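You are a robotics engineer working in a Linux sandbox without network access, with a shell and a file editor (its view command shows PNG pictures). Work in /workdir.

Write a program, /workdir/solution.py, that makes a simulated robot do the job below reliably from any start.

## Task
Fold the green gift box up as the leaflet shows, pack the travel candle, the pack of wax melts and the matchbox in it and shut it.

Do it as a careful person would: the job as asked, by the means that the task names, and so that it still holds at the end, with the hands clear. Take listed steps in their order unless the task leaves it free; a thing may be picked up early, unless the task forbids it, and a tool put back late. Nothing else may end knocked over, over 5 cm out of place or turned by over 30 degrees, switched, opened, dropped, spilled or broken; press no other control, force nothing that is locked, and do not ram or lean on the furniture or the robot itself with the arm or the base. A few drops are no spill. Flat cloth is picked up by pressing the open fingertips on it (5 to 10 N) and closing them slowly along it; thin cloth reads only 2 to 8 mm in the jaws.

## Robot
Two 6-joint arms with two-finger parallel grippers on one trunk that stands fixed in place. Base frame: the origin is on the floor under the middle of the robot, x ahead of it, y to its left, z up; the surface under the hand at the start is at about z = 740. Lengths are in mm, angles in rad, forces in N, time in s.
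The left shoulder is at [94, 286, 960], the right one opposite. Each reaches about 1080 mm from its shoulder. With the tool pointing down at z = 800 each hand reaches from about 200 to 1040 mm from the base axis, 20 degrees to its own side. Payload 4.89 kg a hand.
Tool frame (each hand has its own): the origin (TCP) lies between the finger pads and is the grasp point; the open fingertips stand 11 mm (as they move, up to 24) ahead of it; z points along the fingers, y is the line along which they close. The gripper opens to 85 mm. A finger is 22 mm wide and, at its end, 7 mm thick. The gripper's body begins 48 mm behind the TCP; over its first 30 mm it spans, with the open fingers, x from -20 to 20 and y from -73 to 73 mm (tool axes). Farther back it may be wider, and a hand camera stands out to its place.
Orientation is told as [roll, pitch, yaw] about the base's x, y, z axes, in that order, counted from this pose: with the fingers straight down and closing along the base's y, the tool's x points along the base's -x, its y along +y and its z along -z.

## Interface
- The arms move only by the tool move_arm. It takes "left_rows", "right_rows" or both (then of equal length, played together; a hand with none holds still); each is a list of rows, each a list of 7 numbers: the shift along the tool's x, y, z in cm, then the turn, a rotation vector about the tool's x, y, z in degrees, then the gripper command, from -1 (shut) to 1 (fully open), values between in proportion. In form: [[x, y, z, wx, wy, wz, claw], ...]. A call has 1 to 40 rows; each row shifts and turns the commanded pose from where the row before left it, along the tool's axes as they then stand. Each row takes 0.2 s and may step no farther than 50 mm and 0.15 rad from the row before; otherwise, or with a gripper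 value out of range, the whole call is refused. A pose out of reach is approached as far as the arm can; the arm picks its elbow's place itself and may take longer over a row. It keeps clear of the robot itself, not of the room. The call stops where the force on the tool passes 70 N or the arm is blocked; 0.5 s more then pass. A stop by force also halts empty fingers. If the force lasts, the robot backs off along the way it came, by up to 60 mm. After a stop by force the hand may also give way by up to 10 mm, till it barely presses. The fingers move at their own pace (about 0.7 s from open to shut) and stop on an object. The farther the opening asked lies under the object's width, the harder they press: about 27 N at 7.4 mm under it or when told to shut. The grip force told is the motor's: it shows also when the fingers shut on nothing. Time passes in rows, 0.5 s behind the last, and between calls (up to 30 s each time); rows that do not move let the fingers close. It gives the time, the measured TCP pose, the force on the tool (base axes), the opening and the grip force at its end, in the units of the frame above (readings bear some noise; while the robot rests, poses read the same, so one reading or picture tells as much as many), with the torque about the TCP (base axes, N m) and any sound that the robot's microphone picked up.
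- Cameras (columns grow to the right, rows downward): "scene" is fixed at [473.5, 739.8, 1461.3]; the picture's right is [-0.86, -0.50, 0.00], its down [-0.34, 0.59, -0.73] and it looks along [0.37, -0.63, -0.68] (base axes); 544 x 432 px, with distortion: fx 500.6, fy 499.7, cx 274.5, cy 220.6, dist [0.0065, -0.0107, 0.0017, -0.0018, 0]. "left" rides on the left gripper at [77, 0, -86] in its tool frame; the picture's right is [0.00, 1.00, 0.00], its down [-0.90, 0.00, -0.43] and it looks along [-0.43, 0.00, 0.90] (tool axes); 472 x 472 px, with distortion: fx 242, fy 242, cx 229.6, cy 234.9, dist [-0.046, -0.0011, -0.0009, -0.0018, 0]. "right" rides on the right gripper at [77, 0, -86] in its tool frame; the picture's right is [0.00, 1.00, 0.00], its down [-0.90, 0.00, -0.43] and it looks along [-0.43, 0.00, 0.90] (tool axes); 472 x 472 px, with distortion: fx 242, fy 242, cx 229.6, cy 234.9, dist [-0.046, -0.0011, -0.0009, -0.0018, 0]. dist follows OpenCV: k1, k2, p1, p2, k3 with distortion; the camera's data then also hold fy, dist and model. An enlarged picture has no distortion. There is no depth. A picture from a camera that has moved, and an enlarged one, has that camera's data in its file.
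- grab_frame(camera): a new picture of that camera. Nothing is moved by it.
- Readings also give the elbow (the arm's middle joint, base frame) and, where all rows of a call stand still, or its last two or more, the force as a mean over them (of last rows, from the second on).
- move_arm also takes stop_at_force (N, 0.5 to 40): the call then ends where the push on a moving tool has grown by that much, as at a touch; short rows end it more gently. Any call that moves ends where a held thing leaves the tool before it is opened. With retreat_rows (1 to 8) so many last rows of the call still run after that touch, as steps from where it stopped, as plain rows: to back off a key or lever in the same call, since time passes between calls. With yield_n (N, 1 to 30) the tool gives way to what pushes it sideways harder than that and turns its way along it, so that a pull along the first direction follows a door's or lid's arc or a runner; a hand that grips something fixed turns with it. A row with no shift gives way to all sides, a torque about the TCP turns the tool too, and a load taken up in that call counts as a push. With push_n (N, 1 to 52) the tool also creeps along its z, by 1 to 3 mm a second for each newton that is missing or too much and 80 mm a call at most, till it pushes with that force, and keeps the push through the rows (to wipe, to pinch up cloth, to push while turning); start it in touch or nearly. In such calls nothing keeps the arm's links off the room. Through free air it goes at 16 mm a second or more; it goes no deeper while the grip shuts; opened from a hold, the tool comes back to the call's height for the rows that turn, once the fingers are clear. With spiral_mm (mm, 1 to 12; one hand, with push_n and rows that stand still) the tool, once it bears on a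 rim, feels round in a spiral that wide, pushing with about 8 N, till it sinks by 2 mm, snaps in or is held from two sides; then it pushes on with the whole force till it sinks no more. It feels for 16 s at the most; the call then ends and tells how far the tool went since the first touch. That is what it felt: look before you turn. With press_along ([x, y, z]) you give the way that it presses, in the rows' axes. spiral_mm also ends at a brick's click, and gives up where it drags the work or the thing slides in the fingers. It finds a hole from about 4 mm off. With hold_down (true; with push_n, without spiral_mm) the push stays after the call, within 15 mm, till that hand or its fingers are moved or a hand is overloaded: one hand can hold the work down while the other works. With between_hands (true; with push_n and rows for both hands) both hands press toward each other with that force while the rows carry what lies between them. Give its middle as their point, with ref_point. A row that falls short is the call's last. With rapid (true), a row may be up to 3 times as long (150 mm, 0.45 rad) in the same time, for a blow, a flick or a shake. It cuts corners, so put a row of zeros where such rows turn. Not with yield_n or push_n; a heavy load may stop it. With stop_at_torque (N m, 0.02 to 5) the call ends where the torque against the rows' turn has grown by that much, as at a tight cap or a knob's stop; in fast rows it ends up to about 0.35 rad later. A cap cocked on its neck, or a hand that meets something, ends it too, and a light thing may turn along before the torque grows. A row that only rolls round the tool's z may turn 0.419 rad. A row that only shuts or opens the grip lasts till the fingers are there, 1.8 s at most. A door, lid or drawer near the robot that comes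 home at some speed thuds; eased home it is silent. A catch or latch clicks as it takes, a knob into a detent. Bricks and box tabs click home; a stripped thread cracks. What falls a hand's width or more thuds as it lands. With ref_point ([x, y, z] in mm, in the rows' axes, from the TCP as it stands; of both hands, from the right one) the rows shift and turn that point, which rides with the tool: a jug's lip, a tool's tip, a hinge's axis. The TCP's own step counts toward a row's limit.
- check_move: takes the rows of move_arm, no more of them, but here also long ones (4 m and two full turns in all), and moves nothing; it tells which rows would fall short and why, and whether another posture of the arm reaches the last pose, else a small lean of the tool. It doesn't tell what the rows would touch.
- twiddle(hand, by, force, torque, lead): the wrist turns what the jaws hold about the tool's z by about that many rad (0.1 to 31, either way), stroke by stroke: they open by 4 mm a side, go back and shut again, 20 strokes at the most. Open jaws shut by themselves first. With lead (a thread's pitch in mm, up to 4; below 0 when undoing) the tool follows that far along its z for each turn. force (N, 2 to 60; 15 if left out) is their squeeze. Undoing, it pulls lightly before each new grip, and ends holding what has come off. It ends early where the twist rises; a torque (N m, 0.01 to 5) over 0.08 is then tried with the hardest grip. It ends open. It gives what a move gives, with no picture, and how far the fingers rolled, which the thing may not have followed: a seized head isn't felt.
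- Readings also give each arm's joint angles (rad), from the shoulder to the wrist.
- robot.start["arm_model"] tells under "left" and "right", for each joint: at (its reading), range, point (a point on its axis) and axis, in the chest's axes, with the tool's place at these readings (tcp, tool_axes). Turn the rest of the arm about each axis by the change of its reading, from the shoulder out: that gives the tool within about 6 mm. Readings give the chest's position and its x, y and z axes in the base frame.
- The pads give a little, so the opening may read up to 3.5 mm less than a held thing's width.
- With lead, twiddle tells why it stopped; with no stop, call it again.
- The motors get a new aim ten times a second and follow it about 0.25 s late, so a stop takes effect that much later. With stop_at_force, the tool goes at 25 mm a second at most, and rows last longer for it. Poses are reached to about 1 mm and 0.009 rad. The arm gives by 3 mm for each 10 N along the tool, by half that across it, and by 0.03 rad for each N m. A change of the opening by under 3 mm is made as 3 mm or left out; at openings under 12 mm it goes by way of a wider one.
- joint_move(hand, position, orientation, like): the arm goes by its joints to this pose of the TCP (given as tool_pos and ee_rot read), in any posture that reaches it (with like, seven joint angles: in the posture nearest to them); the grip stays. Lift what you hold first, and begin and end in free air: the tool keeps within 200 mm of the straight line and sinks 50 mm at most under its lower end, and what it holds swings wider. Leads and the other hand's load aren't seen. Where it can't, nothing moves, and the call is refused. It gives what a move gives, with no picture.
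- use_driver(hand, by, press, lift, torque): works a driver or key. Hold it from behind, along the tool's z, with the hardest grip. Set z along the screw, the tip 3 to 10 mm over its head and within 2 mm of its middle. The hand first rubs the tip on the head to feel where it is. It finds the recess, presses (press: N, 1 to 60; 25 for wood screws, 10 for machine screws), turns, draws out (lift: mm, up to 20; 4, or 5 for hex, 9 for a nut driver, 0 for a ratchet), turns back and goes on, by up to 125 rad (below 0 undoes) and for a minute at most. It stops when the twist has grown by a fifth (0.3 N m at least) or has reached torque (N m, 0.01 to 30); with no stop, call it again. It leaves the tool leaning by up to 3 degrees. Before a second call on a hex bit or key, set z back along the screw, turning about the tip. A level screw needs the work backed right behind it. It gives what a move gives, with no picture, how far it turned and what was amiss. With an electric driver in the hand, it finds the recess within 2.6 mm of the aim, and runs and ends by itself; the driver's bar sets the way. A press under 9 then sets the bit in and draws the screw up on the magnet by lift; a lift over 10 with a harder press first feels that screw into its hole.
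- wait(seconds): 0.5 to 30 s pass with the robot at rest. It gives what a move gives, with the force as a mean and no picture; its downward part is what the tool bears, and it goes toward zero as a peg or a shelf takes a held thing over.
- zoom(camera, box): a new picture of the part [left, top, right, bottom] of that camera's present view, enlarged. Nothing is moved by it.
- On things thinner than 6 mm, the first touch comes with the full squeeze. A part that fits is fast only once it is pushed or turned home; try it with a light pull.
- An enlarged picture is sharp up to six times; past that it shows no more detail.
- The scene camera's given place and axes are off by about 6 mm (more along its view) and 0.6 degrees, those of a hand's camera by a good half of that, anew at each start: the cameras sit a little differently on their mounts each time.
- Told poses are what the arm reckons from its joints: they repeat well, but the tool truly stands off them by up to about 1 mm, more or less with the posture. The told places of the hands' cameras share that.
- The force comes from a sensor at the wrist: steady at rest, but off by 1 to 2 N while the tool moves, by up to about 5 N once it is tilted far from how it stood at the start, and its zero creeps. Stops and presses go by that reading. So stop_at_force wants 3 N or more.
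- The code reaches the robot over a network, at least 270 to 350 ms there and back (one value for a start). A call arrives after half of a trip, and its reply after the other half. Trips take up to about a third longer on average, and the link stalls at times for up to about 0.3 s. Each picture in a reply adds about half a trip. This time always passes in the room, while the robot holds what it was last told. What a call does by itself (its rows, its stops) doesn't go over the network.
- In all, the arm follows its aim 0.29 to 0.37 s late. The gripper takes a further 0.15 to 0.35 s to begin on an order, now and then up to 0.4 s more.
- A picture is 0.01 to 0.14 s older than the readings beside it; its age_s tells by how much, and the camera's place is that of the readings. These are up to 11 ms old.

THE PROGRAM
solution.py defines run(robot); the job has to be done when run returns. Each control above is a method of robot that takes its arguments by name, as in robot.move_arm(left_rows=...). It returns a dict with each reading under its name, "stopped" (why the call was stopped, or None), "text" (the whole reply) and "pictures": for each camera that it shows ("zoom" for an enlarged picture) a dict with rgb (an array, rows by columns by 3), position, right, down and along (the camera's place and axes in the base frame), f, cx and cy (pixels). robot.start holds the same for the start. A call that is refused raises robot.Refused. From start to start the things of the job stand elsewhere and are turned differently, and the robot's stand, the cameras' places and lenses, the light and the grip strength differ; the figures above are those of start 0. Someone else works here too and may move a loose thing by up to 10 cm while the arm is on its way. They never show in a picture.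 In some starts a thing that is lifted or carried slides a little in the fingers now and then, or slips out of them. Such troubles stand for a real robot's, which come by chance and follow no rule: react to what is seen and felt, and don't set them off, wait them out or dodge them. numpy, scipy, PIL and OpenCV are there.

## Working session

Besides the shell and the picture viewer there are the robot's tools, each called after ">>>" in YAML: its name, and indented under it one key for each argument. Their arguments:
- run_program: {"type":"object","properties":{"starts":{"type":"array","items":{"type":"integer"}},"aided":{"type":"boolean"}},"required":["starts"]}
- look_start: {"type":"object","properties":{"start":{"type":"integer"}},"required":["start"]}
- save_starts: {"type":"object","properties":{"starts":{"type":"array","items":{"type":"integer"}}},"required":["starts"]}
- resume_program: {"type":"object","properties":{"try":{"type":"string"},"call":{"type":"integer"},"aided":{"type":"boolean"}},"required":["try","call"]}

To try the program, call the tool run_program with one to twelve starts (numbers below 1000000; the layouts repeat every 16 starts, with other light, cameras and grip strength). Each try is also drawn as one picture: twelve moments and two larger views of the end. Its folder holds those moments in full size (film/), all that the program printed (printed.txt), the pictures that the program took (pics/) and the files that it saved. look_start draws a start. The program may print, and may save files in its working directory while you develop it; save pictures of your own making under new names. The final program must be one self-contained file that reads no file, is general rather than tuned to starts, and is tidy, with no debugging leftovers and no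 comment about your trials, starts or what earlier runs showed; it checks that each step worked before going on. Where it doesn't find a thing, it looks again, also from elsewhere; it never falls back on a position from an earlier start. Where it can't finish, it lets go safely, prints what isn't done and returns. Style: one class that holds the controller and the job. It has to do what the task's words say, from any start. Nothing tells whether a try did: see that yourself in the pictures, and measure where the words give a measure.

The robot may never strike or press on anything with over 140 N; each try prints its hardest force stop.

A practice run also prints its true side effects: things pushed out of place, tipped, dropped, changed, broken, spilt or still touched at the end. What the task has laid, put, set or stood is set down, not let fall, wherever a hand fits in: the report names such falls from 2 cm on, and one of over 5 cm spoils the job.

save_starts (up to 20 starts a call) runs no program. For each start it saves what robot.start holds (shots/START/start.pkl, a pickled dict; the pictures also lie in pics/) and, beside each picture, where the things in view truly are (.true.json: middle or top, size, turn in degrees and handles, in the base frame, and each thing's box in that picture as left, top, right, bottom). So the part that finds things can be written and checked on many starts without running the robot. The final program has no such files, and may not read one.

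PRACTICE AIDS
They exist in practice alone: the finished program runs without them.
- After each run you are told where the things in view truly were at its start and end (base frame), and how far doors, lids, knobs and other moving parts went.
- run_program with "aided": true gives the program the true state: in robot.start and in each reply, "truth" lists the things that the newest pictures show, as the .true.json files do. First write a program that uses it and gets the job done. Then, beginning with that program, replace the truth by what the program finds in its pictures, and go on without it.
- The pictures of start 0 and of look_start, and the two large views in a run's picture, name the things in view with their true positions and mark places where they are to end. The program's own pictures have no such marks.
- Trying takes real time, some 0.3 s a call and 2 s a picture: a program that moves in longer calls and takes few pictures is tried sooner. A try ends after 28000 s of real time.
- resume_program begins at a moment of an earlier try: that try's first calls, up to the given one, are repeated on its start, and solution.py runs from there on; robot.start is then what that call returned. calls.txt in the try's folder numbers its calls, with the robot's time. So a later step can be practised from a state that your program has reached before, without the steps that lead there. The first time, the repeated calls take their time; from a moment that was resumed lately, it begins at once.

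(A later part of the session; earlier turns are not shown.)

```bash
cd /workdir && cat parts/a_head.py parts/b_paths.py
```

```text
"""Folds a roll-end gift box from its flat blank, packs three things in it and shuts it."""
import itertools
import re

import cv2
import numpy as np
from scipy.optimize import least_squares
from scipy.spatial import cKDTree
from scipy.spatial.transform import Rotation

HANDS = ("left", "right")
SIDE = {"left": -1, "right": 1}
OTHER = {"left": "right", "right": "left"}
TOOL_DOWN = np.diag([-1.0, 1.0, -1.0])
X, Y, UP = np.eye(3)
TABLE_Z = 740.0

# The left arm; the right one is its mirror image.
ARM_BASE, UPPER_ARM, FOREARM, NECK, HAND = np.array([60.0, 420.0, 960.0]), 425.0, 392.0, 100.0, 242.0
SHOULDER_INSET, FOREARM_INSET, WRIST_INSET = 138.0, 7.0, 134.0
JOINT_LOW, JOINT_HIGH = np.array([[-2.9, -1.6, 0.22, -1.1, 0.3, -3.0], [2.9, 1.9, 2.75, 4.7, 2.84, 3.0]])
LEVERS = np.array([850.0, 850.0, 600.0, 300.0, 270.0, 100.0])

# The things in packing order: length, width, height, where each is set down and how far it is then pushed aside.
THINGS = {
    "travel candle": dict(size=(56, 56, 26), place=(18, 12), push=(27, 5), bite=11, offset=0),
    "pack of wax melts": dict(size=(72, 40, 18), place=(-26, 4), push=(-26, 0), bite=11, offset=0),
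    "matchbox": dict(size=(56, 36, 17), place=(-5, -14), push=None, bite=9, offset=4),
}

LABEL = 47.0

# The box, in its own frame: origin under the middle of its floor, x to the right, y towards the lid.
CARD = 1.5
HALF_X, HALF_Y, WALL = 90.7, 53.6, 60.0
EAR_X, WING_X, RIM = 88.4, 82.5, 4.7
LID_Y, TUCK_Y, BALANCE_Y = 113.6, 218.1, 57.0
OVERHANG = 28.0


def both_halves(half):
    return half + [(-x, y) for x, y in reversed(half)]


def strip(x0, y0, x1, y1):
    return [(x0, -y0), (x1, -y1), (x1, y1), (x0, y0)]


def blank_panels():
    """For each panel of the flat blank: the panel it hangs on, a point on its crease, the way it points, its outline."""
    ear = [(EAR_X, 56.5), (133, 56.5), (137, 60), (137, 97.5), (113.5, 111.5), (EAR_X, 112.5)]
    wing = [(WING_X, 114.5), (95, 118), (105, 123.5), (122, 141), (135.5, 159), (135.5, 195), (WING_X, 214)]
    tuck = [(78.5, TUCK_Y), (78.5, 252), (76, 262), (68, 270.5), (57, 273.5)]
    panels = {
        "floor": (None, (0, 0), (0, 1), both_halves([(HALF_X, -HALF_Y), (HALF_X, HALF_Y)])),
        "front": ("floor", (0, -HALF_Y), (0, -1), both_halves([(EAR_X, -HALF_Y), (EAR_X, -113), (10, -113), (7, -105)])),
        "back": ("floor", (0, HALF_Y), (0, 1), both_halves([(EAR_X, HALF_Y), (EAR_X, LID_Y)])),
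        "lid": ("back", (0, LID_Y), (0, 1), both_halves([(83.5, LID_Y), (83.5, TUCK_Y)])),
        "tuck": ("lid", (0, TUCK_Y), (0, 1), both_halves(tuck)),
    }
    for hand, side in SIDE.items():
        for name, parent, crease, outline in [
                ("front ear", "front", EAR_X, [(x, -y) for x, y in ear]), ("back ear", "back", EAR_X, ear),
                ("outer", "floor", HALF_X, strip(HALF_X, 54.5, 150.8, 54.5)),
                ("rim", hand + " outer", 150.8, strip(150.8, 54.5, 155.5, 52)),
                ("inner", hand + " rim", 155.5, strip(155.5, 51.5, 215, 48.5)), ("wing", "lid", WING_X, wing)]:
            panels[f"{hand} {name}"] = parent, (side * crease, 0), (side, 0), [(side * x, y) for x, y in outline]
    return panels


PANELS = blank_panels()


def vec(*values):
    return np.array(values, float)


def unit(v):
    return np.asarray(v, float) / np.linalg.norm(v, axis=-1, keepdims=True)


def dot(a, b):
    return np.sum(a * b, axis=-1)


def sin(degrees):
    return np.sin(np.radians(degrees))


def cos(degrees):
    return np.cos(np.radians(degrees))


def wrap(degrees):
    return (degrees + 180) % 360 - 180


def turn(axis, degrees):
    return cv2.Rodrigues(unit(axis) * np.radians(degrees))[0]


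def rigid(position=(0, 0, 0), axes=np.eye(3)):
    pose = np.eye(4)
    pose[:3, :3], pose[:3, 3] = axes, position
    return pose


def flat(x, y, heading=0.0, z=0.0):
    return rigid((x, y, z), turn(UP, heading))


def hinge(point, axis, degrees):
    """The motion that turns space about a line."""
    axes = turn(axis, degrees)
    return rigid(np.asarray(point, float) - axes @ point, axes)


def carry(pose, points):
    return np.asarray(points, float) @ pose[:3, :3].T + pose[:3, 3]


def within(frame, pose):
    """A pose as seen from a frame."""
    return np.linalg.solve(frame, pose)


def shifted(pose, by):
    return rigid(by) @ pose


def backed(pose, by):
    return pose @ rigid((0, 0, -by))


def heading_of(pose):
    return np.degrees(np.arctan2(pose[1, 0], pose[0, 0]))


def gap(a, b):
    return np.linalg.norm(a[:3, 3] - b[:3, 3])


def turn_between(a, b):
    return Rotation.from_matrix(a[:3, :3].T @ b[:3, :3]).as_rotvec()


def blend(a, b, share):
    return rigid(a[:3, 3] + share * (b[:3, 3] - a[:3, 3]), a[:3, :3] @ cv2.Rodrigues(share * turn_between(a, b))[0])


def tip_ahead(opening):
    """How far the fingertips stand ahead of the tool's origin."""
    return np.interp(opening, [0, 20, 40, 60, 85], [24, 24, 22.2, 18.6, 11])


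def tool(tip, along, camera, opening=0.0, finger=None):
    """The tool pose that points along `along`, camera to the side of `camera`, with `tip` between the
    fingertips or, given `finger`, at the inner edge of the fingertip that lies on that side."""
    z = unit(along)
    x = unit(np.asarray(camera, float) - z * (z @ camera))
    y = np.cross(z, x)
    origin = np.asarray(tip, float) - tip_ahead(opening) * z
    if finger is not None:
        origin = origin - np.sign(y @ finger) * y * opening / 2
    return rigid(origin, np.column_stack([x, y, z]))


def touching(panel, spot, along, camera):
    """The pose of a shut hand whose fingertips touch the outer face of a panel at `spot` (as on the flat blank)."""
    pose = tool((0, 0, 0), along, camera)
    corners = carry(pose, [(x * sx, y * sy, z) for sx in (-1, 1) for sy in (-1, 1)
                           for x, y, z in ((11, 0, 24), (11, 5.8, 24), (7, 13, 17.5))])
    inward = panel[:3, 2]
    depth = corners @ inward
    weights = np.exp((depth - depth.max()) / 2.5)
    contact = weights @ corners / weights.sum()
    contact += inward * (depth.max() - contact @ inward)
    return shifted(pose, carry(panel, (*spot, 0)) - contact)


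def folded(name, angles):
    """Where a panel of the flat blank goes when the creases stand at `angles`."""
    parent, crease, (dx, dy), _ = PANELS[name]
    if parent is None:
        return np.eye(4)
    return folded(parent, angles) @ hinge((*crease, CARD / 2), (dy, -dx, 0), angles.get(name, 0.0))


def outline_of(name):
    return np.array([(x, y, CARD / 2) for x, y in PANELS[name][3]])


def edge_points(name, spacing):
    """Points along a panel's outline, and the outline's direction at each."""
    points, ways, corners = [], [], outline_of(name)
    for a, b in zip(corners, np.roll(corners, -1, 0)):
        count = max(1, round(np.linalg.norm(b - a) / spacing))
        points += [a + (b - a) * (k + 0.5) / count for k in range(count)]
        ways += [unit(b - a)] * count
    return np.array(points), np.array(ways)


def face_points(name):
    """Points all over a panel."""
    edge = edge_points(name, 12)[0]
    return np.vstack([edge.mean(0) + share * (edge - edge.mean(0)) for share in (1.0, 0.7, 0.35)])


EDGES = {name: edge_points(name, 5) for name in PANELS}
FACES = {name: face_points(name) for name in PANELS}


def card_points(angles):
    return np.vstack([carry(folded(name, angles), points) for name, points in FACES.items()])


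def solve_arm(hand, poses):
    """The elbow-up joint angles for tool poses; a row of NaN for a pose out of reach."""
    poses = np.reshape(poses, (-1, 4, 4)) * vec(1, -SIDE[hand], 1, 1)[:, None]
    x, z = poses[:, :3, 0], poses[:, :3, 2]
    wrist = poses[:, :3, 3] - HAND * z - ARM_BASE
    with np.errstate(invalid="ignore"):
        bearing = np.arctan2(wrist[:, 1], wrist[:, 0]) + np.arcsin(WRIST_INSET / np.hypot(wrist[:, 0], wrist[:, 1]))
        out = np.outer(np.cos(bearing), X) + np.outer(np.sin(bearing), Y)
        across = np.cross(UP, out)
        neck = unit(np.cross(z, across))
        far, high = dot(wrist - NECK * neck, out), (wrist - NECK * neck)[:, 2]
        elbow = np.arccos((far ** 2 + high ** 2 - UPPER_ARM ** 2 - FOREARM ** 2) / (2 * UPPER_ARM * FOREARM))
        shoulder = np.arctan2(far, high) - np.arctan2(FOREARM * np.sin(elbow), UPPER_ARM + FOREARM * np.cos(elbow))
        joints = np.column_stack([-bearing, shoulder, elbow, shoulder + elbow + np.arctan2(neck[:, 2], dot(neck, out)),
                                  np.arccos(-dot(z, across)), np.arctan2(dot(np.cross(neck, x), z), -dot(neck, x))])
    joints[~((joints > JOINT_LOW) & (joints < JOINT_HIGH)).all(1)] = np.nan
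    return joints


def place_arm(hand, joints, opening=85.0):
    """The tool poses at these joint angles, and for each the balls (x, y, z, radius) that enclose the arm."""
    bearing, shoulder, elbow, pitch, tilt, roll = np.reshape(joints, (-1, 6)).T[:, :, None]
    out = np.cos(bearing) * X - np.sin(bearing) * Y
    across = np.cross(UP, out)
    start = ARM_BASE - SHOULDER_INSET * across
    bend = start + UPPER_ARM * (np.sin(shoulder) * out + np.cos(shoulder) * UP)
    inner_bend = bend + (SHOULDER_INSET - FOREARM_INSET) * across
    end = inner_bend + FOREARM * (np.sin(shoulder + elbow) * out + np.cos(shoulder + elbow) * UP)
    nape = end - (WRIST_INSET - FOREARM_INSET) * across
    neck = np.cos(pitch - shoulder - elbow) * out + np.sin(pitch - shoulder - elbow) * UP
    z = np.sin(tilt) * np.cross(across, neck) - np.cos(tilt) * across
    x = np.sin(roll) * np.cross(z, neck) - np.cos(roll) * neck
    y, tcp = np.cross(z, x), nape + NECK * neck + HAND * z
    links = [(start, bend, 62, 6), (bend - 20 * across, inner_bend, 62, 3), (inner_bend, end, 48, 8),
             (end + 15 * across, nape, 45, 4), (nape - 20 * neck, nape + NECK * neck, 45, 3),
             (tcp - 275 * z, tcp - 100 * z, 43, 6), (tcp - 35 * x - 102 * z, tcp + 78 * x - 100 * z, 24, 4),
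             (tcp - 50 * y - 66 * z, tcp + 50 * y - 66 * z, 25, 4)]
    for way in (-1, 1):
        tip = tcp + way * (opening / 2 + 3) * y + (tip_ahead(opening) - 10) * z
        links.append((tip, tip + way * 7 * y - 42 * z, 13, 3))
    mirror = vec(1, -SIDE[hand], 1)
    balls = np.concatenate([np.dstack([np.linspace(a, b, count, axis=1) * mirror, np.full((len(a), count), radius)])
                            for a, b, radius, count in links], axis=1)
    poses = np.tile(np.eye(4), (len(tcp), 1, 1))
    poses[:, :3] = np.stack([x * mirror, np.cross(z * mirror, x * mirror), z * mirror, tcp * mirror], axis=2)
    return poses, balls


def room_between(balls, others):
    """For each posture of an arm, the least distance to any of the other balls."""
    others = np.reshape(others, (-1, 4))
    apart = np.linalg.norm(balls[:, :, None, :3] - others[:, :3], axis=3) - balls[:, :, None, 3] - others[:, 3]
    return apart.min(axis=(1, 2))


def reachable(hand, poses):
    return not np.isnan(solve_arm(hand, poses)).any()


def is_card(colour):
    return (colour[..., 0] < -0.17) & (colour[..., 1] < -0.08)


def is_wood(colour):
    red, blue, value = np.moveaxis(colour, -1, 0)
    return (red > 0) & (red < 0.6) & (blue < -0.25) & (value > 30) & (red - blue > np.interp(value, [80, 180], [0.6, 0.42]))


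def is_thing(name, colour):
    """The melts are purple, the matchbox is red, and the candle tin has a white label on top."""
    red, blue, value = np.moveaxis(colour, -1, 0)
    if name == "pack of wax melts":
        return (red > 0.08) & (blue > 0.18) & (value > 40)
    if name == "matchbox":
        return (red > 0.58) & (blue > -0.5) & (red + blue > 0.3) & (value > 50)
    return (abs(red - 0.04) < 0.13) & (abs(blue + 0.08) < 0.19) & (value > 105)


def grid(xs, ys, z=0.0):
    return np.dstack([*np.meshgrid(xs, ys), np.full((len(ys), len(xs)), z)])


def disc(radius):
    return cv2.getStructuringElement(cv2.MORPH_ELLIPSE, (2 * round(radius) + 1,) * 2)


# Hand poses in the box's frame.

def table_pin(hand, spot, lean):
    """Shut fingertips over a spot of the flat card, the hand leaning to its own side and `lean` to the back."""
    side = SIDE[hand]
    return tool((side * spot[0], spot[1], 7), (-0.8 * side, -lean, -1), -Y)


def front_grip(hand, angle=90.0, tipped=0.0):
    """The hand holds the front wall at `angle`, with the floor `tipped` about its back crease."""
    side = SIDE[hand]
    grip = tool((35 * side, -HALF_Y - 23, CARD / 2), (-side * sin(25), cos(25), 0), side * X)
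    return hinge((0, HALF_Y, CARD / 2), -X, tipped) @ folded("front", {"front": angle}) @ grip


def tipping_path(hand):
    """The floor is tipped over until the back crease is folded far enough to stay up."""
    return [shifted(front_grip(hand, 50 - 55 * tipped / 140, tipped), (1 + sin(tipped)) * UP) for tipped in range(0, 141, 10)]


def ear_path(hand, wall):
    """The fingertips sweep an ear round to 160 degrees, from where it springs back to a right angle."""
    side, way = SIDE[hand], {"front": -1, "back": 1}[wall]
    name, path = f"{hand} {wall} ear", []
    for angle in range(-35, 161, 15):
        if wall == "back":
            stand, lean = 60, np.interp(angle, [0, 60, 110], [0.1, -0.15, -0.47])
            out = np.interp(angle, [0, 90, 130], [1.15, 1.3, 0.85])
        else:
            stand, lean, out = 90, np.interp(angle, [0, 160], [0.2, -0.1]), 0.45
        panel = folded(name, {wall: stand, name: angle})
        pose = touching(panel, (side * (EAR_X + 36), way * (HALF_Y + 26)), (-side * out, -way * lean, -1), side * X)
        path.append(shifted(pose, UP * max(0.0, 17 - carry(pose, (0, 0, 24))[2])))
    return [shifted(path[0], (side * 50, 0, 40) if wall == "back" else 70 * UP)] + path


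def ear_grip(hand, angle):
    """The hand holds the back wall at `angle` by its ear."""
    side, name = SIDE[hand], hand + " back ear"
    grip = tool((side * (EAR_X + 22), HALF_Y + 26, CARD / 2), (-side * sin(24), -cos(24), 0), side * X)
    return folded(name, {"back": angle, name: 90}) @ grip


def tilting_path(towards, grip):
    """The box is tilted over the crease of a side wall, which then stands off the table."""
    side = SIDE[towards]
    return [shifted(hinge((side * HALF_X, 0, 0), side * Y, tilt) @ grip, UP) for tilt in range(0, 56, 11)]


def side_wall_path(hand):
    """The fingertips go under the side wall and push it upright."""
    side, path = SIDE[hand], []
    for outer, curl, spot in [(12, 0, 262), (12, 0, 200), (30, 3, 200), (45, 12, 195), (55, 12, 170), (65, 0, 140),
                              (80, 0, 134), (91, 0, 134)]:
        angles = {hand + " outer": outer, hand + " rim": curl, hand + " inner": curl}
        panel = folded(hand + (" inner" if spot > 155 else " outer"), angles)
        path.append(touching(panel, (side * spot, 0), (-side * sin(48), 0, -cos(48)), -Y))
    path[0][2, 3] = path[1][2, 3] = path[1][2, 3] + 3
    return path


def rolling_path(hand):
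    """Poses and openings: one finger rolls the inner wall over while the other backs the outer wall."""
    side, path = SIDE[hand], []
    for outer, curl in [(42, 0), (56, 2), (70, 12), (82, 22), (88, 30)] + [(90, c) for c in (38, 45, 52, 59, 66, 72)]:
        angles = {hand + " outer": outer, hand + " rim": curl, hand + " inner": curl}
        tip = carry(folded(hand + " inner", angles), (side * np.interp(curl, [45, 60], [199, 204]), -4, 0))
        tilt = np.interp(curl, [45, 72], [48, 0])
        opening = max((HALF_X + CARD / 2 - side * tip[0]) / cos(tilt), 58 if curl < 45 else 0)
        path.append((tool(tip, (-side * sin(tilt), 0, -cos(tilt)), -Y, opening, UP - side * X), opening))
    for opening in (28, 21, 14, 6):
        path.append((tool((side * (HALF_X + CARD / 2), -4, tip[2]), -UP, -Y, opening, side * X), opening))
    return path


def wall_grip(hand, height=26.0):
    """The hand holds a finished side wall."""
    return tool((SIDE[hand] * (HALF_X - RIM / 2), -12, height), (0, sin(22), -cos(22)), -Y)


def rim_press(hand, lean):
    """The fingertips rest on a side wall's rim; leaning out, they leave the lid room to pass."""
    side = SIDE[hand]
    out = np.interp(lean, [10, 25], [-3, 6])
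    return tool((side * (HALF_X + CARD / 2 + out * cos(lean)), -12 * (lean > 10), 61.7 - out * sin(lean)),
                (-side * sin(lean), 0, -cos(lean)), side * X)


def thing_grip(name, lean=10.0, lengthwise=False):
    """The hand's pose in the frame of a thing's middle."""
    thing = THINGS[name]
    length, width, height = thing["size"]
    camera = Y if lengthwise else X
    tip = (0 if lengthwise else thing["offset"]) * X + (height / 2 - thing["bite"]) * UP
    return tool(tip, -cos(lean) * UP - sin(lean) * camera, camera, length if lengthwise else width)


def packing_path(name):
    """The thing comes in over the front wall, under the lid's overhang, and down to its place."""
    thing = THINGS[name]
    pose = flat(*thing["place"], -90, CARD + thing["size"][2] / 2) @ thing_grip(name)
    y = thing["place"][1]
    return [shifted(pose, by) for by in ((0, -35 - y, 90), (0, -max(0, y), 62), (0, 0, 8), (0, 0, 0))]


def pushing_path(name):
    """One open finger pushes the thing aside, while the hand tilts to keep the other clear of the wall."""
    thing = THINGS[name]
    (x, y), (dx, dy), (_, width, height) = thing["place"], thing["push"], thing["size"]
    side, lean = np.sign(dx), turn(X, 10)
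    return [tool((x - side * (width / 2 + 3.5 * (tilt == 0)) + dx * share, y + dy * share,
                  CARD + height - thing["bite"] + 2 * share),
                 lean @ (side * sin(tilt) * X - cos(tilt) * UP), lean @ -Y, width + 7, -side * X)
            for share, tilt in ((0, 0), (0, 9), (0.25, 16), (0.5, 22), (0.75, 27), (1, 31))]


def wing_path(hand):
    """The fingertips sweep a wing of the upright lid round, from where it springs back to a right angle."""
    side, name, path = SIDE[hand], hand + " wing", []
    for angle in range(-28, 153, 15):
        lean = np.interp(angle, [0, 60, 120], [0.4, -0.1, -0.7])
        path.append(touching(folded(name, {"back": 87, name: angle}), (side * (WING_X + 42), LID_Y + 48),
                             (-side * 1.2, -lean, -1), side * X))
    return [shifted(path[0], (side * 50, 0, 30))] + path


def tuck_fork(hand, lid, tuck):
    """The jaws straddle the tuck flap."""
    grip = tool((SIDE[hand] * 45, TUCK_Y + 20, CARD / 2), -Y, SIDE[hand] * X)
    return folded("tuck", {"back": 87, "lid": lid, "tuck": tuck}) @ grip


def tuck_path(hand):
    return [tuck_fork(hand, lid, tuck) for lid, tuck in ((1, 0), (-5, 30), (-14, 60), (-26, 85), (-36, 98))]


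def lid_path(hand):
    """The fingertips push the lid nearly shut."""
    path = []
    for lid in range(-15, 86, 10):
        lean = np.interp(lid, [-15, 10, 85], [5, 20, 8])
        path.append(touching(folded("lid", {"back": 90, "lid": lid}), (SIDE[hand] * 35, TUCK_Y - 22),
                             (0, -sin(lean), -cos(lean)), SIDE[hand] * X))
    return [shifted(path[0], (0, 10, 50))] + path


def knee_pinch(hand, lid, tuck):
    """Pose and opening with one fingertip on the lid and the other on the tuck flap."""
    angles = {"back": 90, "lid": lid, "tuck": tuck}
    on_lid = carry(folded("lid", angles), (SIDE[hand] * 35, TUCK_Y - 22, 0))
    on_tuck = carry(folded("tuck", angles), (SIDE[hand] * 35, TUCK_Y + 28, 0))
    opening = np.linalg.norm(on_tuck - on_lid)
    return tool((on_lid + on_tuck) / 2, np.cross(X, on_tuck - on_lid), SIDE[hand] * X, opening), opening


def tucking_path(hand):
    """Poses and openings: the pinch curls the tuck flap and leads it behind the front wall. The hand then turns
    about the finger on the lid, so that the other one lifts off, and pushes the lid down."""
    path = [knee_pinch(hand, lid, tuck) for lid, tuck in
            ((50, 55), (49, 70), (48, 85), (47, 100), (46, 116), (52, 116), (60, 116), (67, 116))]
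    opening = path[-1][1]
    for lid, lean in ((68, -25), (68, -10), (69, 5), (70, 20), (78, 20), (86, 16)):
        tip = carry(folded("lid", {"back": 90, "lid": lid}), (SIDE[hand] * 35, TUCK_Y - 22, 0))
        path.append((tool(tip, (0, -sin(lean), -cos(lean)), SIDE[hand] * X, opening, Y), opening))
    return path


def poses_of(path):
    return np.array([step[0] if isinstance(step, tuple) else step for step in path])


def moved(frame, path):
    return [(frame @ step[0], step[1]) if isinstance(step, tuple) else frame @ step for step in path]


# What the two hands do at the same time, stage by stage, for choosing where the box is to lie.

def edge_stage(holder):
    grip, pin = front_grip(holder, 30), table_pin(OTHER[holder], (50, 165), 0)
    return [{holder: [backed(grip, 70), grip, front_grip(holder, 50)], OTHER[holder]: [shifted(pin, 40 * UP), pin]}]


def tipping_stage(holder):
    pin = table_pin(OTHER[holder], (62, 255), 0.3)
    return [{holder: tipping_path(holder), OTHER[holder]: [shifted(pin, 30 * UP), pin]}]


def folding_stage(holder):
    first, second = holder, OTHER[holder]
    scenes = [{first: [front_grip(first, 10, 80), front_grip(first, 142)]},
              {second: tilting_path(first, front_grip(second))}, {first: tilting_path(second, wall_grip(first))},
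              {first: [front_grip(first), backed(front_grip(first), 70)],
               second: [front_grip(second), backed(front_grip(second), 70)]},
              {second: [front_grip(second)], first: side_wall_path(first)},
              {second: [backed(ear_grip(second, 62), 80), ear_grip(second, 62), ear_grip(second, 89)]},
              {second: [ear_grip(second, 89)], first: rolling_path(first) + [backed(wall_grip(first), 70)]},
              {first: [wall_grip(first)], second: side_wall_path(second) + rolling_path(second)}]
    for hand in HANDS:
        scenes += [{OTHER[hand]: [front_grip(OTHER[hand])], hand: ear_path(hand, "back") + ear_path(hand, "front")},
                   {hand: [shifted(rim_press(hand, 10), 30 * UP)]}]
    return scenes


def closing_stage(closer):
    holder = OTHER[closer]
    return [{closer: [backed(wall_grip(closer), 80), wall_grip(closer)], holder: wing_path(holder)},
            {holder: [backed(wall_grip(holder), 80), wall_grip(holder)],
             closer: wing_path(closer) + [backed(tuck_path(closer)[0], 50)] + tuck_path(closer)},
            {holder: [shifted(rim_press(holder, 25), 40 * UP), rim_press(holder, 25)],
             closer: lid_path(closer) + tucking_path(closer)},
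            {closer: [pose for name in THINGS for pose in packing_path(name)]}]
```

```bash
cd /workdir && cat parts/c_move.py parts/d_see.py parts/e_plan.py
```

```text
class GiftBoxJob:
    """A step that fails for good raises RuntimeError."""

    def __init__(self, robot):
        self.robot = robot
        self.now = robot.start
        self.aim = {hand: self.pose(hand) for hand in HANDS}
        self.jaw = {hand: min(85.0, self.now[hand + "_opening"]) for hand in HANDS}
        self.mount = {camera: np.eye(4) for camera in ("scene", *HANDS)}
        self.busy = set()
        self.load = dict.fromkeys(HANDS)
        self.clicks = 0
        self.table = self.ends = self.wood = self.clutter = None
        self.box = None
        self.angles = {}
        self.things = {}
        self.packed = []
        self.reserved = None

    # ------------------------------------------------------------------ moving

    def pose(self, hand):
        axes = Rotation.from_euler("xyz", self.now[hand + "_ee_rot"]).as_matrix() @ TOOL_DOWN
        return rigid(self.now[hand + "_tool_pos"], axes)

    def joints(self, hand):
        return np.delete(self.now[hand + "_joint angles"], 2)

    def arm(self, hand):
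        return place_arm(hand, self.joints(hand), self.jaw[hand])[1]

    def go(self, hand, *path, step=30.0, twist=0.12, **options):
        """Moves through poses or (pose, opening) pairs; None stands still for a row.
        Returns whether the end was reached without a touch or the loss of the load."""
        goals, pose, opening = [], self.aim[hand], self.jaw[hand]
        for entry in path:
            goal, width = entry if isinstance(entry, tuple) else (entry, opening)
            goal = pose if goal is None else goal
            need = max(gap(pose, goal) / step, np.linalg.norm(turn_between(pose, goal)) / twist)
            count = max(1, int(np.ceil(need - 1e-6)))
            goals += [(blend(pose, goal, k / count), opening + (width - opening) * k / count) for k in range(1, count + 1)]
            pose, opening = goal, width
        for first in range(0, len(goals), 40):
            stopped, row = self.send(hand, goals[first:first + 40], options)
            if not stopped:
                continue
            if "left the tool" in stopped:
                # Card that slides off the pads counts as lost, too.
                rest = goals[first + row - 1:]
                return not self.load[hand] and self.go(hand, *rest, step=step * 1.05, twist=twist * 1.05, **options)
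            if "stop_at_force" in options:
                return False
            raise RuntimeError(f"the {hand} hand was {stopped}")
        return True

    def send(self, hand, goals, options):
        """Plays up to 40 rows and keeps track of the commanded pose. Returns why and in which row it stopped."""
        poses = [self.aim[hand]] + [pose for pose, _ in goals]
        rows = [[*map(float, within(a, b)[:3, 3] / 10), *map(float, np.degrees(turn_between(a, b))),
                 float(np.clip(opening / 42.5 - 1, -1, 1))] for a, (b, opening) in zip(poses, goals)]
        self.now = self.robot.move_arm(**{hand + "_rows": rows}, **options)
        self.clicks += sum(sounds.count("click") for sounds in re.findall(r"heard:(.*)", self.now["text"]))
        stopped, at, row = self.now["stopped"], self.pose(hand), len(goals)
        self.aim[hand] = poses[-1]
        if stopped:
            named = re.search(r"row (\d+)", stopped)
            row = min(int(named.group(1)), row) if named else 1
            a, line = poses[row - 1], poses[row][:3, 3] - poses[row - 1][:3, 3]
            on_line = "row's line" in stopped and line @ line > 0.01
            self.aim[hand] = shifted(a, line * ((at - a)[:3, 3] @ line) / (line @ line)) if on_line else at
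        elif hand + " hand out of reach" in self.now["text"]:
            self.aim[hand] = at
        elif "push_n" in options:
            self.aim[hand] = rigid(at[:3, 3] - 5 * UP, poses[-1][:3, :3])
        self.jaw[hand] = goals[row - 1][1]
        return stopped, row

    def settle(self, hand):
        """In free air, the commanded pose is the measured one."""
        at = self.pose(hand)
        self.aim[hand] = blend(self.aim[hand], at, 1.0 if gap(at, self.aim[hand]) > 1.6 else 0.3)

    def set_jaw(self, hand, opening):
        self.go(hand, (None, opening), None, None)

    def withdraw(self, hand, by=70.0, up=0.0):
        self.go(hand, shifted(backed(self.aim[hand], by), up * UP))
        self.settle(hand)
        self.busy.discard(hand)

    def press(self, hand, newtons, *path, **options):
        """Presses down on what lies under the fingertips, along a path if one is given."""
        down = self.aim[hand][:3, :3].T @ -UP
        return self.go(hand, *(path or [None] * 5), push_n=newtons, press_along=down.tolist(), **options)

    def wait(self, seconds):
        self.now = self.robot.wait(seconds=seconds)

    def room(self, balls, near=()):
        """For each posture, the arm's least distance to the furniture, the robot's beam and the points `near`."""
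        radius, outer = balls[..., 3], np.arange(balls.shape[1]) >= 17
        x, y, z = np.moveaxis(carry(np.linalg.inv(self.table), balls[..., :3]), -1, 0)
        inside = np.minimum(x - self.ends[0], self.ends[1] - x)
        apart = [np.linalg.norm(np.maximum(0, [-inside, -y, z]), axis=0) + 25 * (radius < 20),
                 np.where(outer, np.hypot(*np.maximum(0, [balls[..., 0] - 175, balls[..., 2] - 798])), np.inf),
                 np.where(np.arange(balls.shape[1]) >= 24, inside + 60, np.inf)]
        if self.clutter is not None:
            apart.append(np.hypot(self.clutter.query(np.dstack([x, y]))[0], np.maximum(0, z - 290)))
        if len(near):
            apart.append(cKDTree(near).query(balls[..., :3], distance_upper_bound=150)[0])
        return (np.min(apart, axis=0) - radius).min(1)

    def loose_points(self, without=None):
        """Points on the card and on the things that lie about."""
        points = [] if self.box is None else [carry(self.box, card_points(self.angles))]
        corners = np.array(list(itertools.product(np.linspace(-0.5, 0.5, 5), (-0.5, 0, 0.5), (0.5,))))
        points += [carry(pose, corners * THINGS[name]["size"]) for name, pose in self.things.items() if name != without]
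        return np.vstack(points + [np.zeros((0, 3))])

    def route(self, hand, goal, opening, beside):
        """Postures that lead to the goal clear of everything, `beside` being the other arm; or None."""
        def ways_out(pose):
            inward = unit(ARM_BASE * (1, -SIDE[hand], 0) - pose[:3, 3] * (1, 1, 0))
            joints = solve_arm(hand, [shifted(backed(pose, back), up * UP + pull * inward) for back, up, pull in (
                (0, 0, 0), (60, 0, 0), (0, 60, 0), (0, 140, 0), (0, 230, 0), (60, 100, 0), (0, 70, 70), (0, 170, 130))])
            return joints[~np.isnan(joints[:, 0])]

        def postures(corners):
            return np.vstack([corners[:1]] + [np.linspace(a, b, int(abs(b - a) @ LEVERS / 25) + 2)[1:]
                                              for a, b in zip(corners, corners[1:])])

        def is_clear(joints):
            poses, balls = place_arm(hand, joints, max(opening, self.jaw[hand]))
            if self.load[hand]:
                balls = np.hstack([balls, np.c_[poses[:, :3] @ (0, 0, 24, 1), np.full(len(poses), 38)][:, None]])
            room = self.room(balls, near)
            gone = np.r_[0, np.cumsum(np.linalg.norm(np.diff(balls[:, 24:, :3], axis=0), axis=2).max(1))]

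            def enough(room):
                return (room > np.minimum(22, np.minimum(room[0] + gone / 5, room[-1] + (gone[-1] - gone) / 5)) - 4).all()
            return enough(room) and (beside is None or enough(room_between(balls, beside)))

        start, end, near = self.joints(hand), solve_arm(hand, goal)[0], self.loose_points(self.load[hand])
        pairs = list(itertools.product([start, *ways_out(self.aim[hand])[1:]], ways_out(goal)))
        random = np.random.default_rng(0)
        detours = [(a, (a + b) / 2 + random.normal(0, 0.35, 6) * (1, 1, 1, 1, 0.6, 0.3), b)
                   for a, b in (pairs[k] for k in random.integers(len(pairs), size=250))]
        for choices in (pairs, [way for way in detours if ((way[1] > JOINT_LOW) & (way[1] < JOINT_HIGH)).all()]):
            for corners in sorted((np.array([start, *via, end]) for via in choices),
                                  key=lambda corners: (abs(np.diff(corners, axis=0)) @ LEVERS).sum()):
                if is_clear(postures(corners)):
                    return [postures(leg) for leg in zip(corners, corners[1:]) if abs(leg[1] - leg[0]).max() > 0.01]
        return None

    def travel(self, hand, goal, opening=None, then=()):
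        """Goes to a pose by a clear way. An idle other arm first makes way for this and for the poses `then`."""
        opening = self.jaw[hand] if opening is None else opening
        other, ahead = OTHER[hand], solve_arm(hand, poses_of([goal, *then]))
        if np.isnan(ahead).any():
            raise RuntimeError(f"the {hand} hand cannot reach its work")
        if other not in self.busy:
            legs = self.route(hand, goal, opening, None) or []
            self.make_way(other, place_arm(hand, np.vstack([ahead] + [leg[::3] for leg in legs]))[1])
        legs = self.route(hand, goal, opening, self.arm(other))
        if legs is None:
            raise RuntimeError(f"the {hand} hand has no clear way")
        return self.follow(hand, legs, goal, opening)

    def follow(self, hand, legs, goal, opening):
        path, step = [], 30 if self.load[hand] else 45
        for leg in legs:
            poses = place_arm(hand, leg)[0]
            rows = np.cumsum([0] + [max(gap(a, b) / step, np.linalg.norm(turn_between(a, b)) / 0.13)
                                    for a, b in zip(poses, poses[1:])])
            marks = np.interp(np.linspace(0, rows[-1], int(rows[-1] * 1.05) + 2)[1:], rows, np.arange(len(leg)))
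            path += [*place_arm(hand, leg[0] + np.outer(marks / (len(leg) - 1), leg[-1] - leg[0]))[0], None]
        path = path[:-2] + [goal, goal]
        path = path[:len(path) // 2] + [(pose, opening) for pose in path[len(path) // 2:]]
        arrived = self.go(hand, *path, step=step, twist=0.13)
        if arrived and gap(self.pose(hand), goal) > 12:
            raise RuntimeError(f"the {hand} hand did not arrive")
        self.settle(hand)
        if arrived and gap(self.aim[hand], goal) > 1.5:
            return self.go(hand, goal)
        return arrived

    def make_way(self, hand, balls):
        """Moves an idle arm out of the way of the other arm's coming postures."""
        if room_between(self.arm(hand), balls)[0] > 35:
            return
        spots = itertools.product(np.arange(self.ends[0] + 180, self.ends[1] - 60, 70), (-170, -70, 40, 160), (200, 300))
        rests = [tool(carry(self.table, spot), -UP, ARM_BASE * (1, -SIDE[hand], 1) - carry(self.table, spot)) for spot in spots]
        joints = solve_arm(hand, rests)
        near, beside = self.loose_points(), self.arm(OTHER[hand])
        for margin in (70, 25):
            for k in np.argsort(abs(joints - self.joints(hand)) @ LEVERS)[:np.isfinite(joints[:, 0]).sum()]:
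                arm = place_arm(hand, joints[k])[1]
                if min(room_between(arm, balls), room_between(arm, beside), self.room(arm, near) + 30) > margin:
                    legs = self.route(hand, rests[k], self.jaw[hand], beside)
                    if legs is not None:
                        self.follow(hand, legs, rests[k], self.jaw[hand])
                        return

    # ------------------------------------------------------------------ seeing

    def view(self, camera, picture=None):
        """A picture, with how much redder and bluer than green, and how bright, each pixel is."""
        picture = picture or self.robot.grab_frame(camera=camera)["pictures"][camera]
        light = np.log(cv2.GaussianBlur(picture["rgb"].astype(np.float32), (0, 0), 0.7) + 8)
        colour = np.dstack([light[..., 0] - light[..., 1], light[..., 2] - light[..., 1], np.exp(light.max(2))])
        told = rigid(picture["position"], np.column_stack([picture[k] for k in ("right", "down", "along")]))
        return dict(picture, camera=camera, colour=colour, told=told)

    def eye(self, view):
        return view["told"] @ self.mount[view["camera"]]

    def project(self, view, points):
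        local = carry(np.linalg.inv(self.eye(view)), points)
        x, y = (local[..., k] / np.maximum(local[..., 2], 1e-3) for k in (0, 1))
        x, y = np.clip(x, -1.6, 1.6), np.clip(y, -1.6, 1.6)
        k1, k2, p1, p2, k3 = view.get("dist", np.zeros(5))
        r2 = x * x + y * y
        gain = 1 + r2 * (k1 + r2 * (k2 + r2 * k3))
        x, y = x * gain + 2 * p1 * x * y + p2 * (r2 + 2 * x * x), y * gain + p1 * (r2 + 2 * y * y) + 2 * p2 * x * y
        return np.stack([view["cx"] + view["f"] * x, view["cy"] + view.get("fy", view["f"]) * y], axis=-1)

    @staticmethod
    def sample(view, pixels):
        return cv2.remap(view["colour"], pixels.astype(np.float32), None, cv2.INTER_LINEAR)

    def colours(self, view, points):
        return self.sample(view, self.project(view, points))

    def find_table(self, views):
        """The table's frame (x along the near edge, y away from the robot), its ends and its bare places."""
        points = grid(np.arange(0, 1500, 5.0), np.arange(-1300, 1300, 5.0), TABLE_Z)
        seen = [self.colours(view, points) for view in views]
        wood = np.uint8(np.any([cv2.morphologyEx(np.uint8(is_wood(c)), cv2.MORPH_OPEN, disc(3)) for c in seen], axis=0))
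        count, labels, stats, _ = cv2.connectedComponentsWithStats(cv2.morphologyEx(wood, cv2.MORPH_CLOSE, disc(4)))
        if count < 2 or stats[1:, cv2.CC_STAT_AREA].max() < 4000:
            return False
        top = labels == 1 + stats[1:, cv2.CC_STAT_AREA].argmax()
        floor = np.any([(c[..., 2] > 30) & ~is_card(c) for c in seen], axis=0) & ~top
        rim = points[top & (cv2.erode(np.uint8(top), disc(1)) == 0) & (cv2.dilate(np.uint8(floor), disc(1)) > 0)]
        best = 0
        for heading in np.arange(-160, -20, 0.5):
            inward = flat(0, 0, heading)[:3, 1]
            depth = rim @ inward
            near = np.percentile(points[top][::7] @ inward, 1)
            for offset in np.arange(near - 30, near + 30, 3):
                on_edge = abs(depth - offset) < 6
                if on_edge.sum() > best:
                    best, edge = on_edge.sum(), rim[on_edge, :2]
        if best < 50:
            return False
        dx, dy, x, y = cv2.fitLine(np.float32(edge), cv2.DIST_HUBER, 0, 0.01, 0.01).ravel()
        self.table = flat(x, y, np.degrees(np.arctan2(dy, dx)) + 180 * (dy > 0), TABLE_Z)
        self.ends = np.percentile(carry(np.linalg.inv(self.table), points[top])[:, 0], [0.3, 99.7])
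        self.wood = points[top]
        return True

    def find_blank(self, views):
        """The rough pose of the flat blank, or None."""
        xs, ys = np.arange(0, 1500, 6.0), np.arange(-1200, 1200, 6.0)
        seen = [self.colours(view, grid(xs, ys, TABLE_Z + CARD)) for view in views]
        votes = np.float32(np.where(np.any([is_wood(c) for c in seen], axis=0), -1,
                                    np.any([is_card(c) for c in seen], axis=0)))
        best, pose = 0.55, None
        for heading in range(0, 360, 4):
            shape = np.zeros((101, 101), np.float32)
            for name in PANELS:
                cv2.fillPoly(shape, [np.int32(np.round(carry(flat(300, 300, heading), outline_of(name))[:, :2] / 6))], 1)
            _, score, _, (column, row) = cv2.minMaxLoc(cv2.filter2D(votes, -1, shape / shape.sum(),
                                                                    borderType=cv2.BORDER_CONSTANT))
            if score > best:
                best, pose = score, flat(xs[column], ys[row], heading, TABLE_Z)
        return pose

    def outline_matches(self, view, box, angles, reach):
        """Pairs the card's outline, as the model has it, with green edges up to `reach` pixels away. Gives the
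        matched points' indices, edge pixels and outward normals, and how many points were in plain view."""
        frames = {name: box @ folded(name, angles) for name in PANELS}
        shape = np.zeros(view["colour"].shape[:2], np.uint8)
        for name, frame in frames.items():
            cv2.fillPoly(shape, [np.int32(self.project(view, carry(frame, FACES[name][:len(FACES[name]) // 3])) * 8)], 1,
                         shift=3)
            cv2.fillPoly(shape, [np.int32(self.project(view, carry(frame, outline_of(name))) * 8)], 1, shift=3)
        pixels, ahead = (self.project(view, np.vstack([carry(frames[name], points + step * ways)
                                                       for name, (points, ways) in EDGES.items()])) for step in (0, 1))
        normals = unit((ahead - pixels)[:, ::-1] * (1, -1) + 1e-9)
        sides = np.float32(pixels[:, None] + normals[:, None] * vec(-5, -2.5, 2.5, 5)[:, None])
        covered = cv2.remap(shape, sides, None, cv2.INTER_NEAREST) > 0
        index = np.flatnonzero((covered == (1, 1, 0, 0)).all(1) | (covered == (0, 0, 1, 1)).all(1))
        if len(index) == 0:
            return index, pixels[index], normals[index], 0
        pixels, normals = pixels[index], normals[index] * np.where(covered[index, :1], 1, -1)
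        steps = np.arange(-reach - 3, reach + 3.1, 0.5)
        colour = self.sample(view, pixels[:, None] + normals[:, None] * steps[:, None])
        card, lit = is_card(colour), colour[..., 2] > 32
        green = np.clip(0.1 - colour[..., 0], 0, 0.5)
        fall = green[:, :-12] + green[:, 3:-9] - green[:, 9:-3] - green[:, 12:]
        fall *= card[:, :-12] & ~card[:, 12:] & lit[:, 12:]
        at = (fall * (1 - 0.4 * abs(steps[6:-6]) / reach)).argmax(1)
        rows = np.arange(len(index))[:, None]
        found = fall[rows[:, 0], at] > 0.3
        slope = np.maximum(0, -np.diff(green[rows, at[:, None] + np.arange(13)])) ** 2 + 1e-9
        offset = steps[at] + slope @ (np.arange(12) / 2 + 0.25) / slope.sum(1)
        middle = len(steps) // 2
        plain = (lit | card)[:, middle - 6] & lit[:, middle + 6]
        return index[found], (pixels + normals * offset[:, None])[found], normals[found], plain.sum()

    def fit_box(self, views, box, creases=(), cameras=(), reaches=(16, 8, 4, 3)):
        """Fits the box's pose, the named creases and the named cameras' mounts to the card's outline in the views.
        Returns the pose, the angles and the share of the outline that agrees."""
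        def unpack(values):
            for camera, error in zip(cameras, values[4 + len(creases):].reshape(-1, 6)):
                self.mount[camera] = rigid(error[:3], cv2.Rodrigues(np.radians(error[3:]))[0])
            bent = {name: self.angles.get(name, 0.0) + change for name, change in zip(creases, values[4:])}
            return box @ flat(*values[:3]), {**self.angles, **bent}

        def misses(values):
            pose, angles = unpack(values)
            points = np.vstack([carry(pose @ folded(name, angles), EDGES[name][0]) for name in PANELS])
            return np.concatenate([dot(self.project(view, points[index]) - pixels, normals) + values[3]
                                   for view, (index, pixels, normals, _) in zip(views, matches)])

        def cost(values):
            miss = misses(values)
            return np.r_[np.sign(miss) * scale * np.sqrt(np.log1p((miss / scale) ** 2)), 2 * values / spread]

        spread = np.r_[60, 60, 20, 0.5, [12] * len(creases), np.tile([3, 3, 3, 0.35, 0.35, 0.35], len(cameras))]
        values = np.zeros(len(spread))
        for reach in reaches:
            matches, scale = [self.outline_matches(view, *unpack(values), reach) for view in views], reach / 4
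            values = least_squares(cost, values, max_nfev=15).x
        agree = np.sum(abs(misses(values)) < 1.5) / max(60, sum(match[3] for match in matches))
        return *unpack(values), agree

    def spot_thing(self, name, view, near=None):
        """The pose of a thing's middle, x along its length, and how well it shows; or None."""
        length, width, height = THINGS[name]["size"]
        cell = 2.0 if near is None else 1.0
        if near is None:
            xs, ys = np.arange(self.ends[0], self.ends[1], cell), np.arange(-20, 640, cell)
            points = carry(self.table, grid(xs, ys, height))
        else:
            points = grid(*(np.arange(-170, 170, cell) + near[k, 3] for k in (0, 1)), TABLE_Z + height)
        colour = self.colours(view, points)
        mask = cv2.morphologyEx(np.uint8(is_thing(name, colour)), cv2.MORPH_CLOSE, disc(5 / cell))
        mask = cv2.morphologyEx(mask, cv2.MORPH_OPEN, disc(4 / cell))
        best = None
        for contour in cv2.findContours(mask, cv2.RETR_EXTERNAL, cv2.CHAIN_APPROX_NONE)[0]:
            rim = points[contour[:, 0, 1], contour[:, 0, 0], :2]
            (x, y), sides, heading = cv2.minAreaRect(np.float32(rim))
            away = vec(x, y, TABLE_Z + height) - self.eye(view)[:3, 3]
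            expected, filled = (length, width), 1.0
            if name == "travel candle":
                ring = carry(flat(x, y, z=TABLE_Z + height), [[(27 * cos(a), 27 * sin(a), 0) for a in range(0, 360, 10)]])
                ring = self.colours(view, ring)
                if np.mean(ring[..., 1] < -0.35) < 0.5:
                    continue
                expected, filled = (LABEL, LABEL), np.pi / 4
            slack = 5 + height * np.hypot(*away[:2]) / abs(away[2]) * (name != "travel candle")
            miss = np.abs(vec(max(sides), min(sides)) + cell - expected).max()
            fill = cv2.contourArea(contour) * cell ** 2 / (filled * sides[0] * sides[1] + 1e-6)
            if miss < slack + 3 and fill > 0.75:
                worth = view["f"] / np.linalg.norm(away) / (slack + miss)
                if best is None or worth > best[1]:
                    best = flat(x, y, heading + 90 * (sides[0] < sides[1]), TABLE_Z + height / 2), worth
        return best

    # ------------------------------------------------------------------ planning

    def ease(self, box, scenes):
        """The least margin, in reach or in room, that the scenes leave the arms with the box at this pose."""
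        margin, postures = 35.0, []
        for scene in scenes:
            postures.append({hand: solve_arm(hand, box @ poses) for hand, poses in scene.items()})
            for joints in postures[-1].values():
                if np.isnan(joints).any() or np.ptp(joints[:, 5]) > 4:
                    return -np.inf
                margin = min(margin, 1.5 * (UPPER_ARM + FOREARM) * (1 - np.cos(joints[:, 2].min() / 2)))
        for scene in postures:
            arms = [place_arm(hand, joints[::-2], 0)[1][:, :30] for hand, joints in scene.items()]
            margin = min(margin, *(self.room(arm).min() for arm in arms))
            if len(arms) == 2:
                margin = min(margin, *(room_between(a[:, :24], b).min() for a, b in (arms, arms[::-1])))
        return margin

    def best_place(self, stages, places):
        """Of the places (cost, box pose, key to the stages), the cheapest that leaves the arms enough margin."""
        stages = {key: [{hand: poses_of(path) for hand, path in scene.items()} for scene in scenes]
                  for key, scenes in stages.items()}
        best = np.inf, None, None
        for cost, box, key in sorted(places, key=lambda place: place[0]):
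            if cost >= best[0]:
                break
            margin = self.ease(box, stages[key])
            if margin > 3 and cost + (35 - margin) / 6 < best[0]:
                best = cost + (35 - margin) / 6, box, key
        return best

    def plan(self):
        """Chooses where the blank is gripped at the table's edge, where it is tipped and where it is folded, and
        which hand holds it and which shuts it."""
        def on_table(pose, points, margin):
            x, y, _ = carry(pose, [(*point, 0) for point in points]).T
            return min(x.min() - self.ends[0], self.ends[1] - x.max(), y.min()) > margin

        def places(ys, headings, near, points, margin, keys):
            return [(abs(x - near) / 150 + abs(y - ys[0]) / 30 + abs(heading) / 20, self.table @ flat(x, y, heading), key)
                    for x in np.arange(self.ends[0] + 200, self.ends[1] - 200, 35) for y in ys for heading in headings
                    if on_table(flat(x, y, heading), points, margin) for key in keys]

        floor = both_halves([(HALF_X, -HALF_Y), (HALF_X, HALF_Y)])
        stages = {(holder, closer): folding_stage(holder) + closing_stage(closer) for holder in HANDS for closer in HANDS}
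        lying = within(self.table, self.box)[0, 3]
        options = []
        for holder in HANDS:
            work = self.best_place(stages, places((105, 85, 125), range(-45, 46, 15), lying, floor, 22,
                                                  [(holder, closer) for closer in HANDS]))
            if work[1] is None:
                continue
            near = within(self.table, work[1])[0, 3]
            tip = self.best_place({holder: tipping_stage(holder)}, places(
                (0, -30, 40, 80), range(-90, 91, 15), near, [(-40, HALF_Y), (40, HALF_Y), (-62, 255), (62, 255)], 10, [holder]))
            edge = self.best_place({hand: edge_stage(hand) for hand in HANDS}, [
                (cost + 4 * (hand != holder), box, hand)
                for cost, box, hand in places((HALF_Y - OVERHANG,), (0,), near, [(0, 50)], 0, HANDS)])
            options.append((work[0] + tip[0] + edge[0], edge, tip, work))
        if not options or np.isinf(min(option[0] for option in options)):
            raise RuntimeError("the table has no place where both hands can fold the box")
        _, (_, self.edge_place, self.taker), (_, self.tip_place, _), (_, self.work_place, (self.holder, self.closer)) = min(
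            options, key=lambda option: option[0])
```

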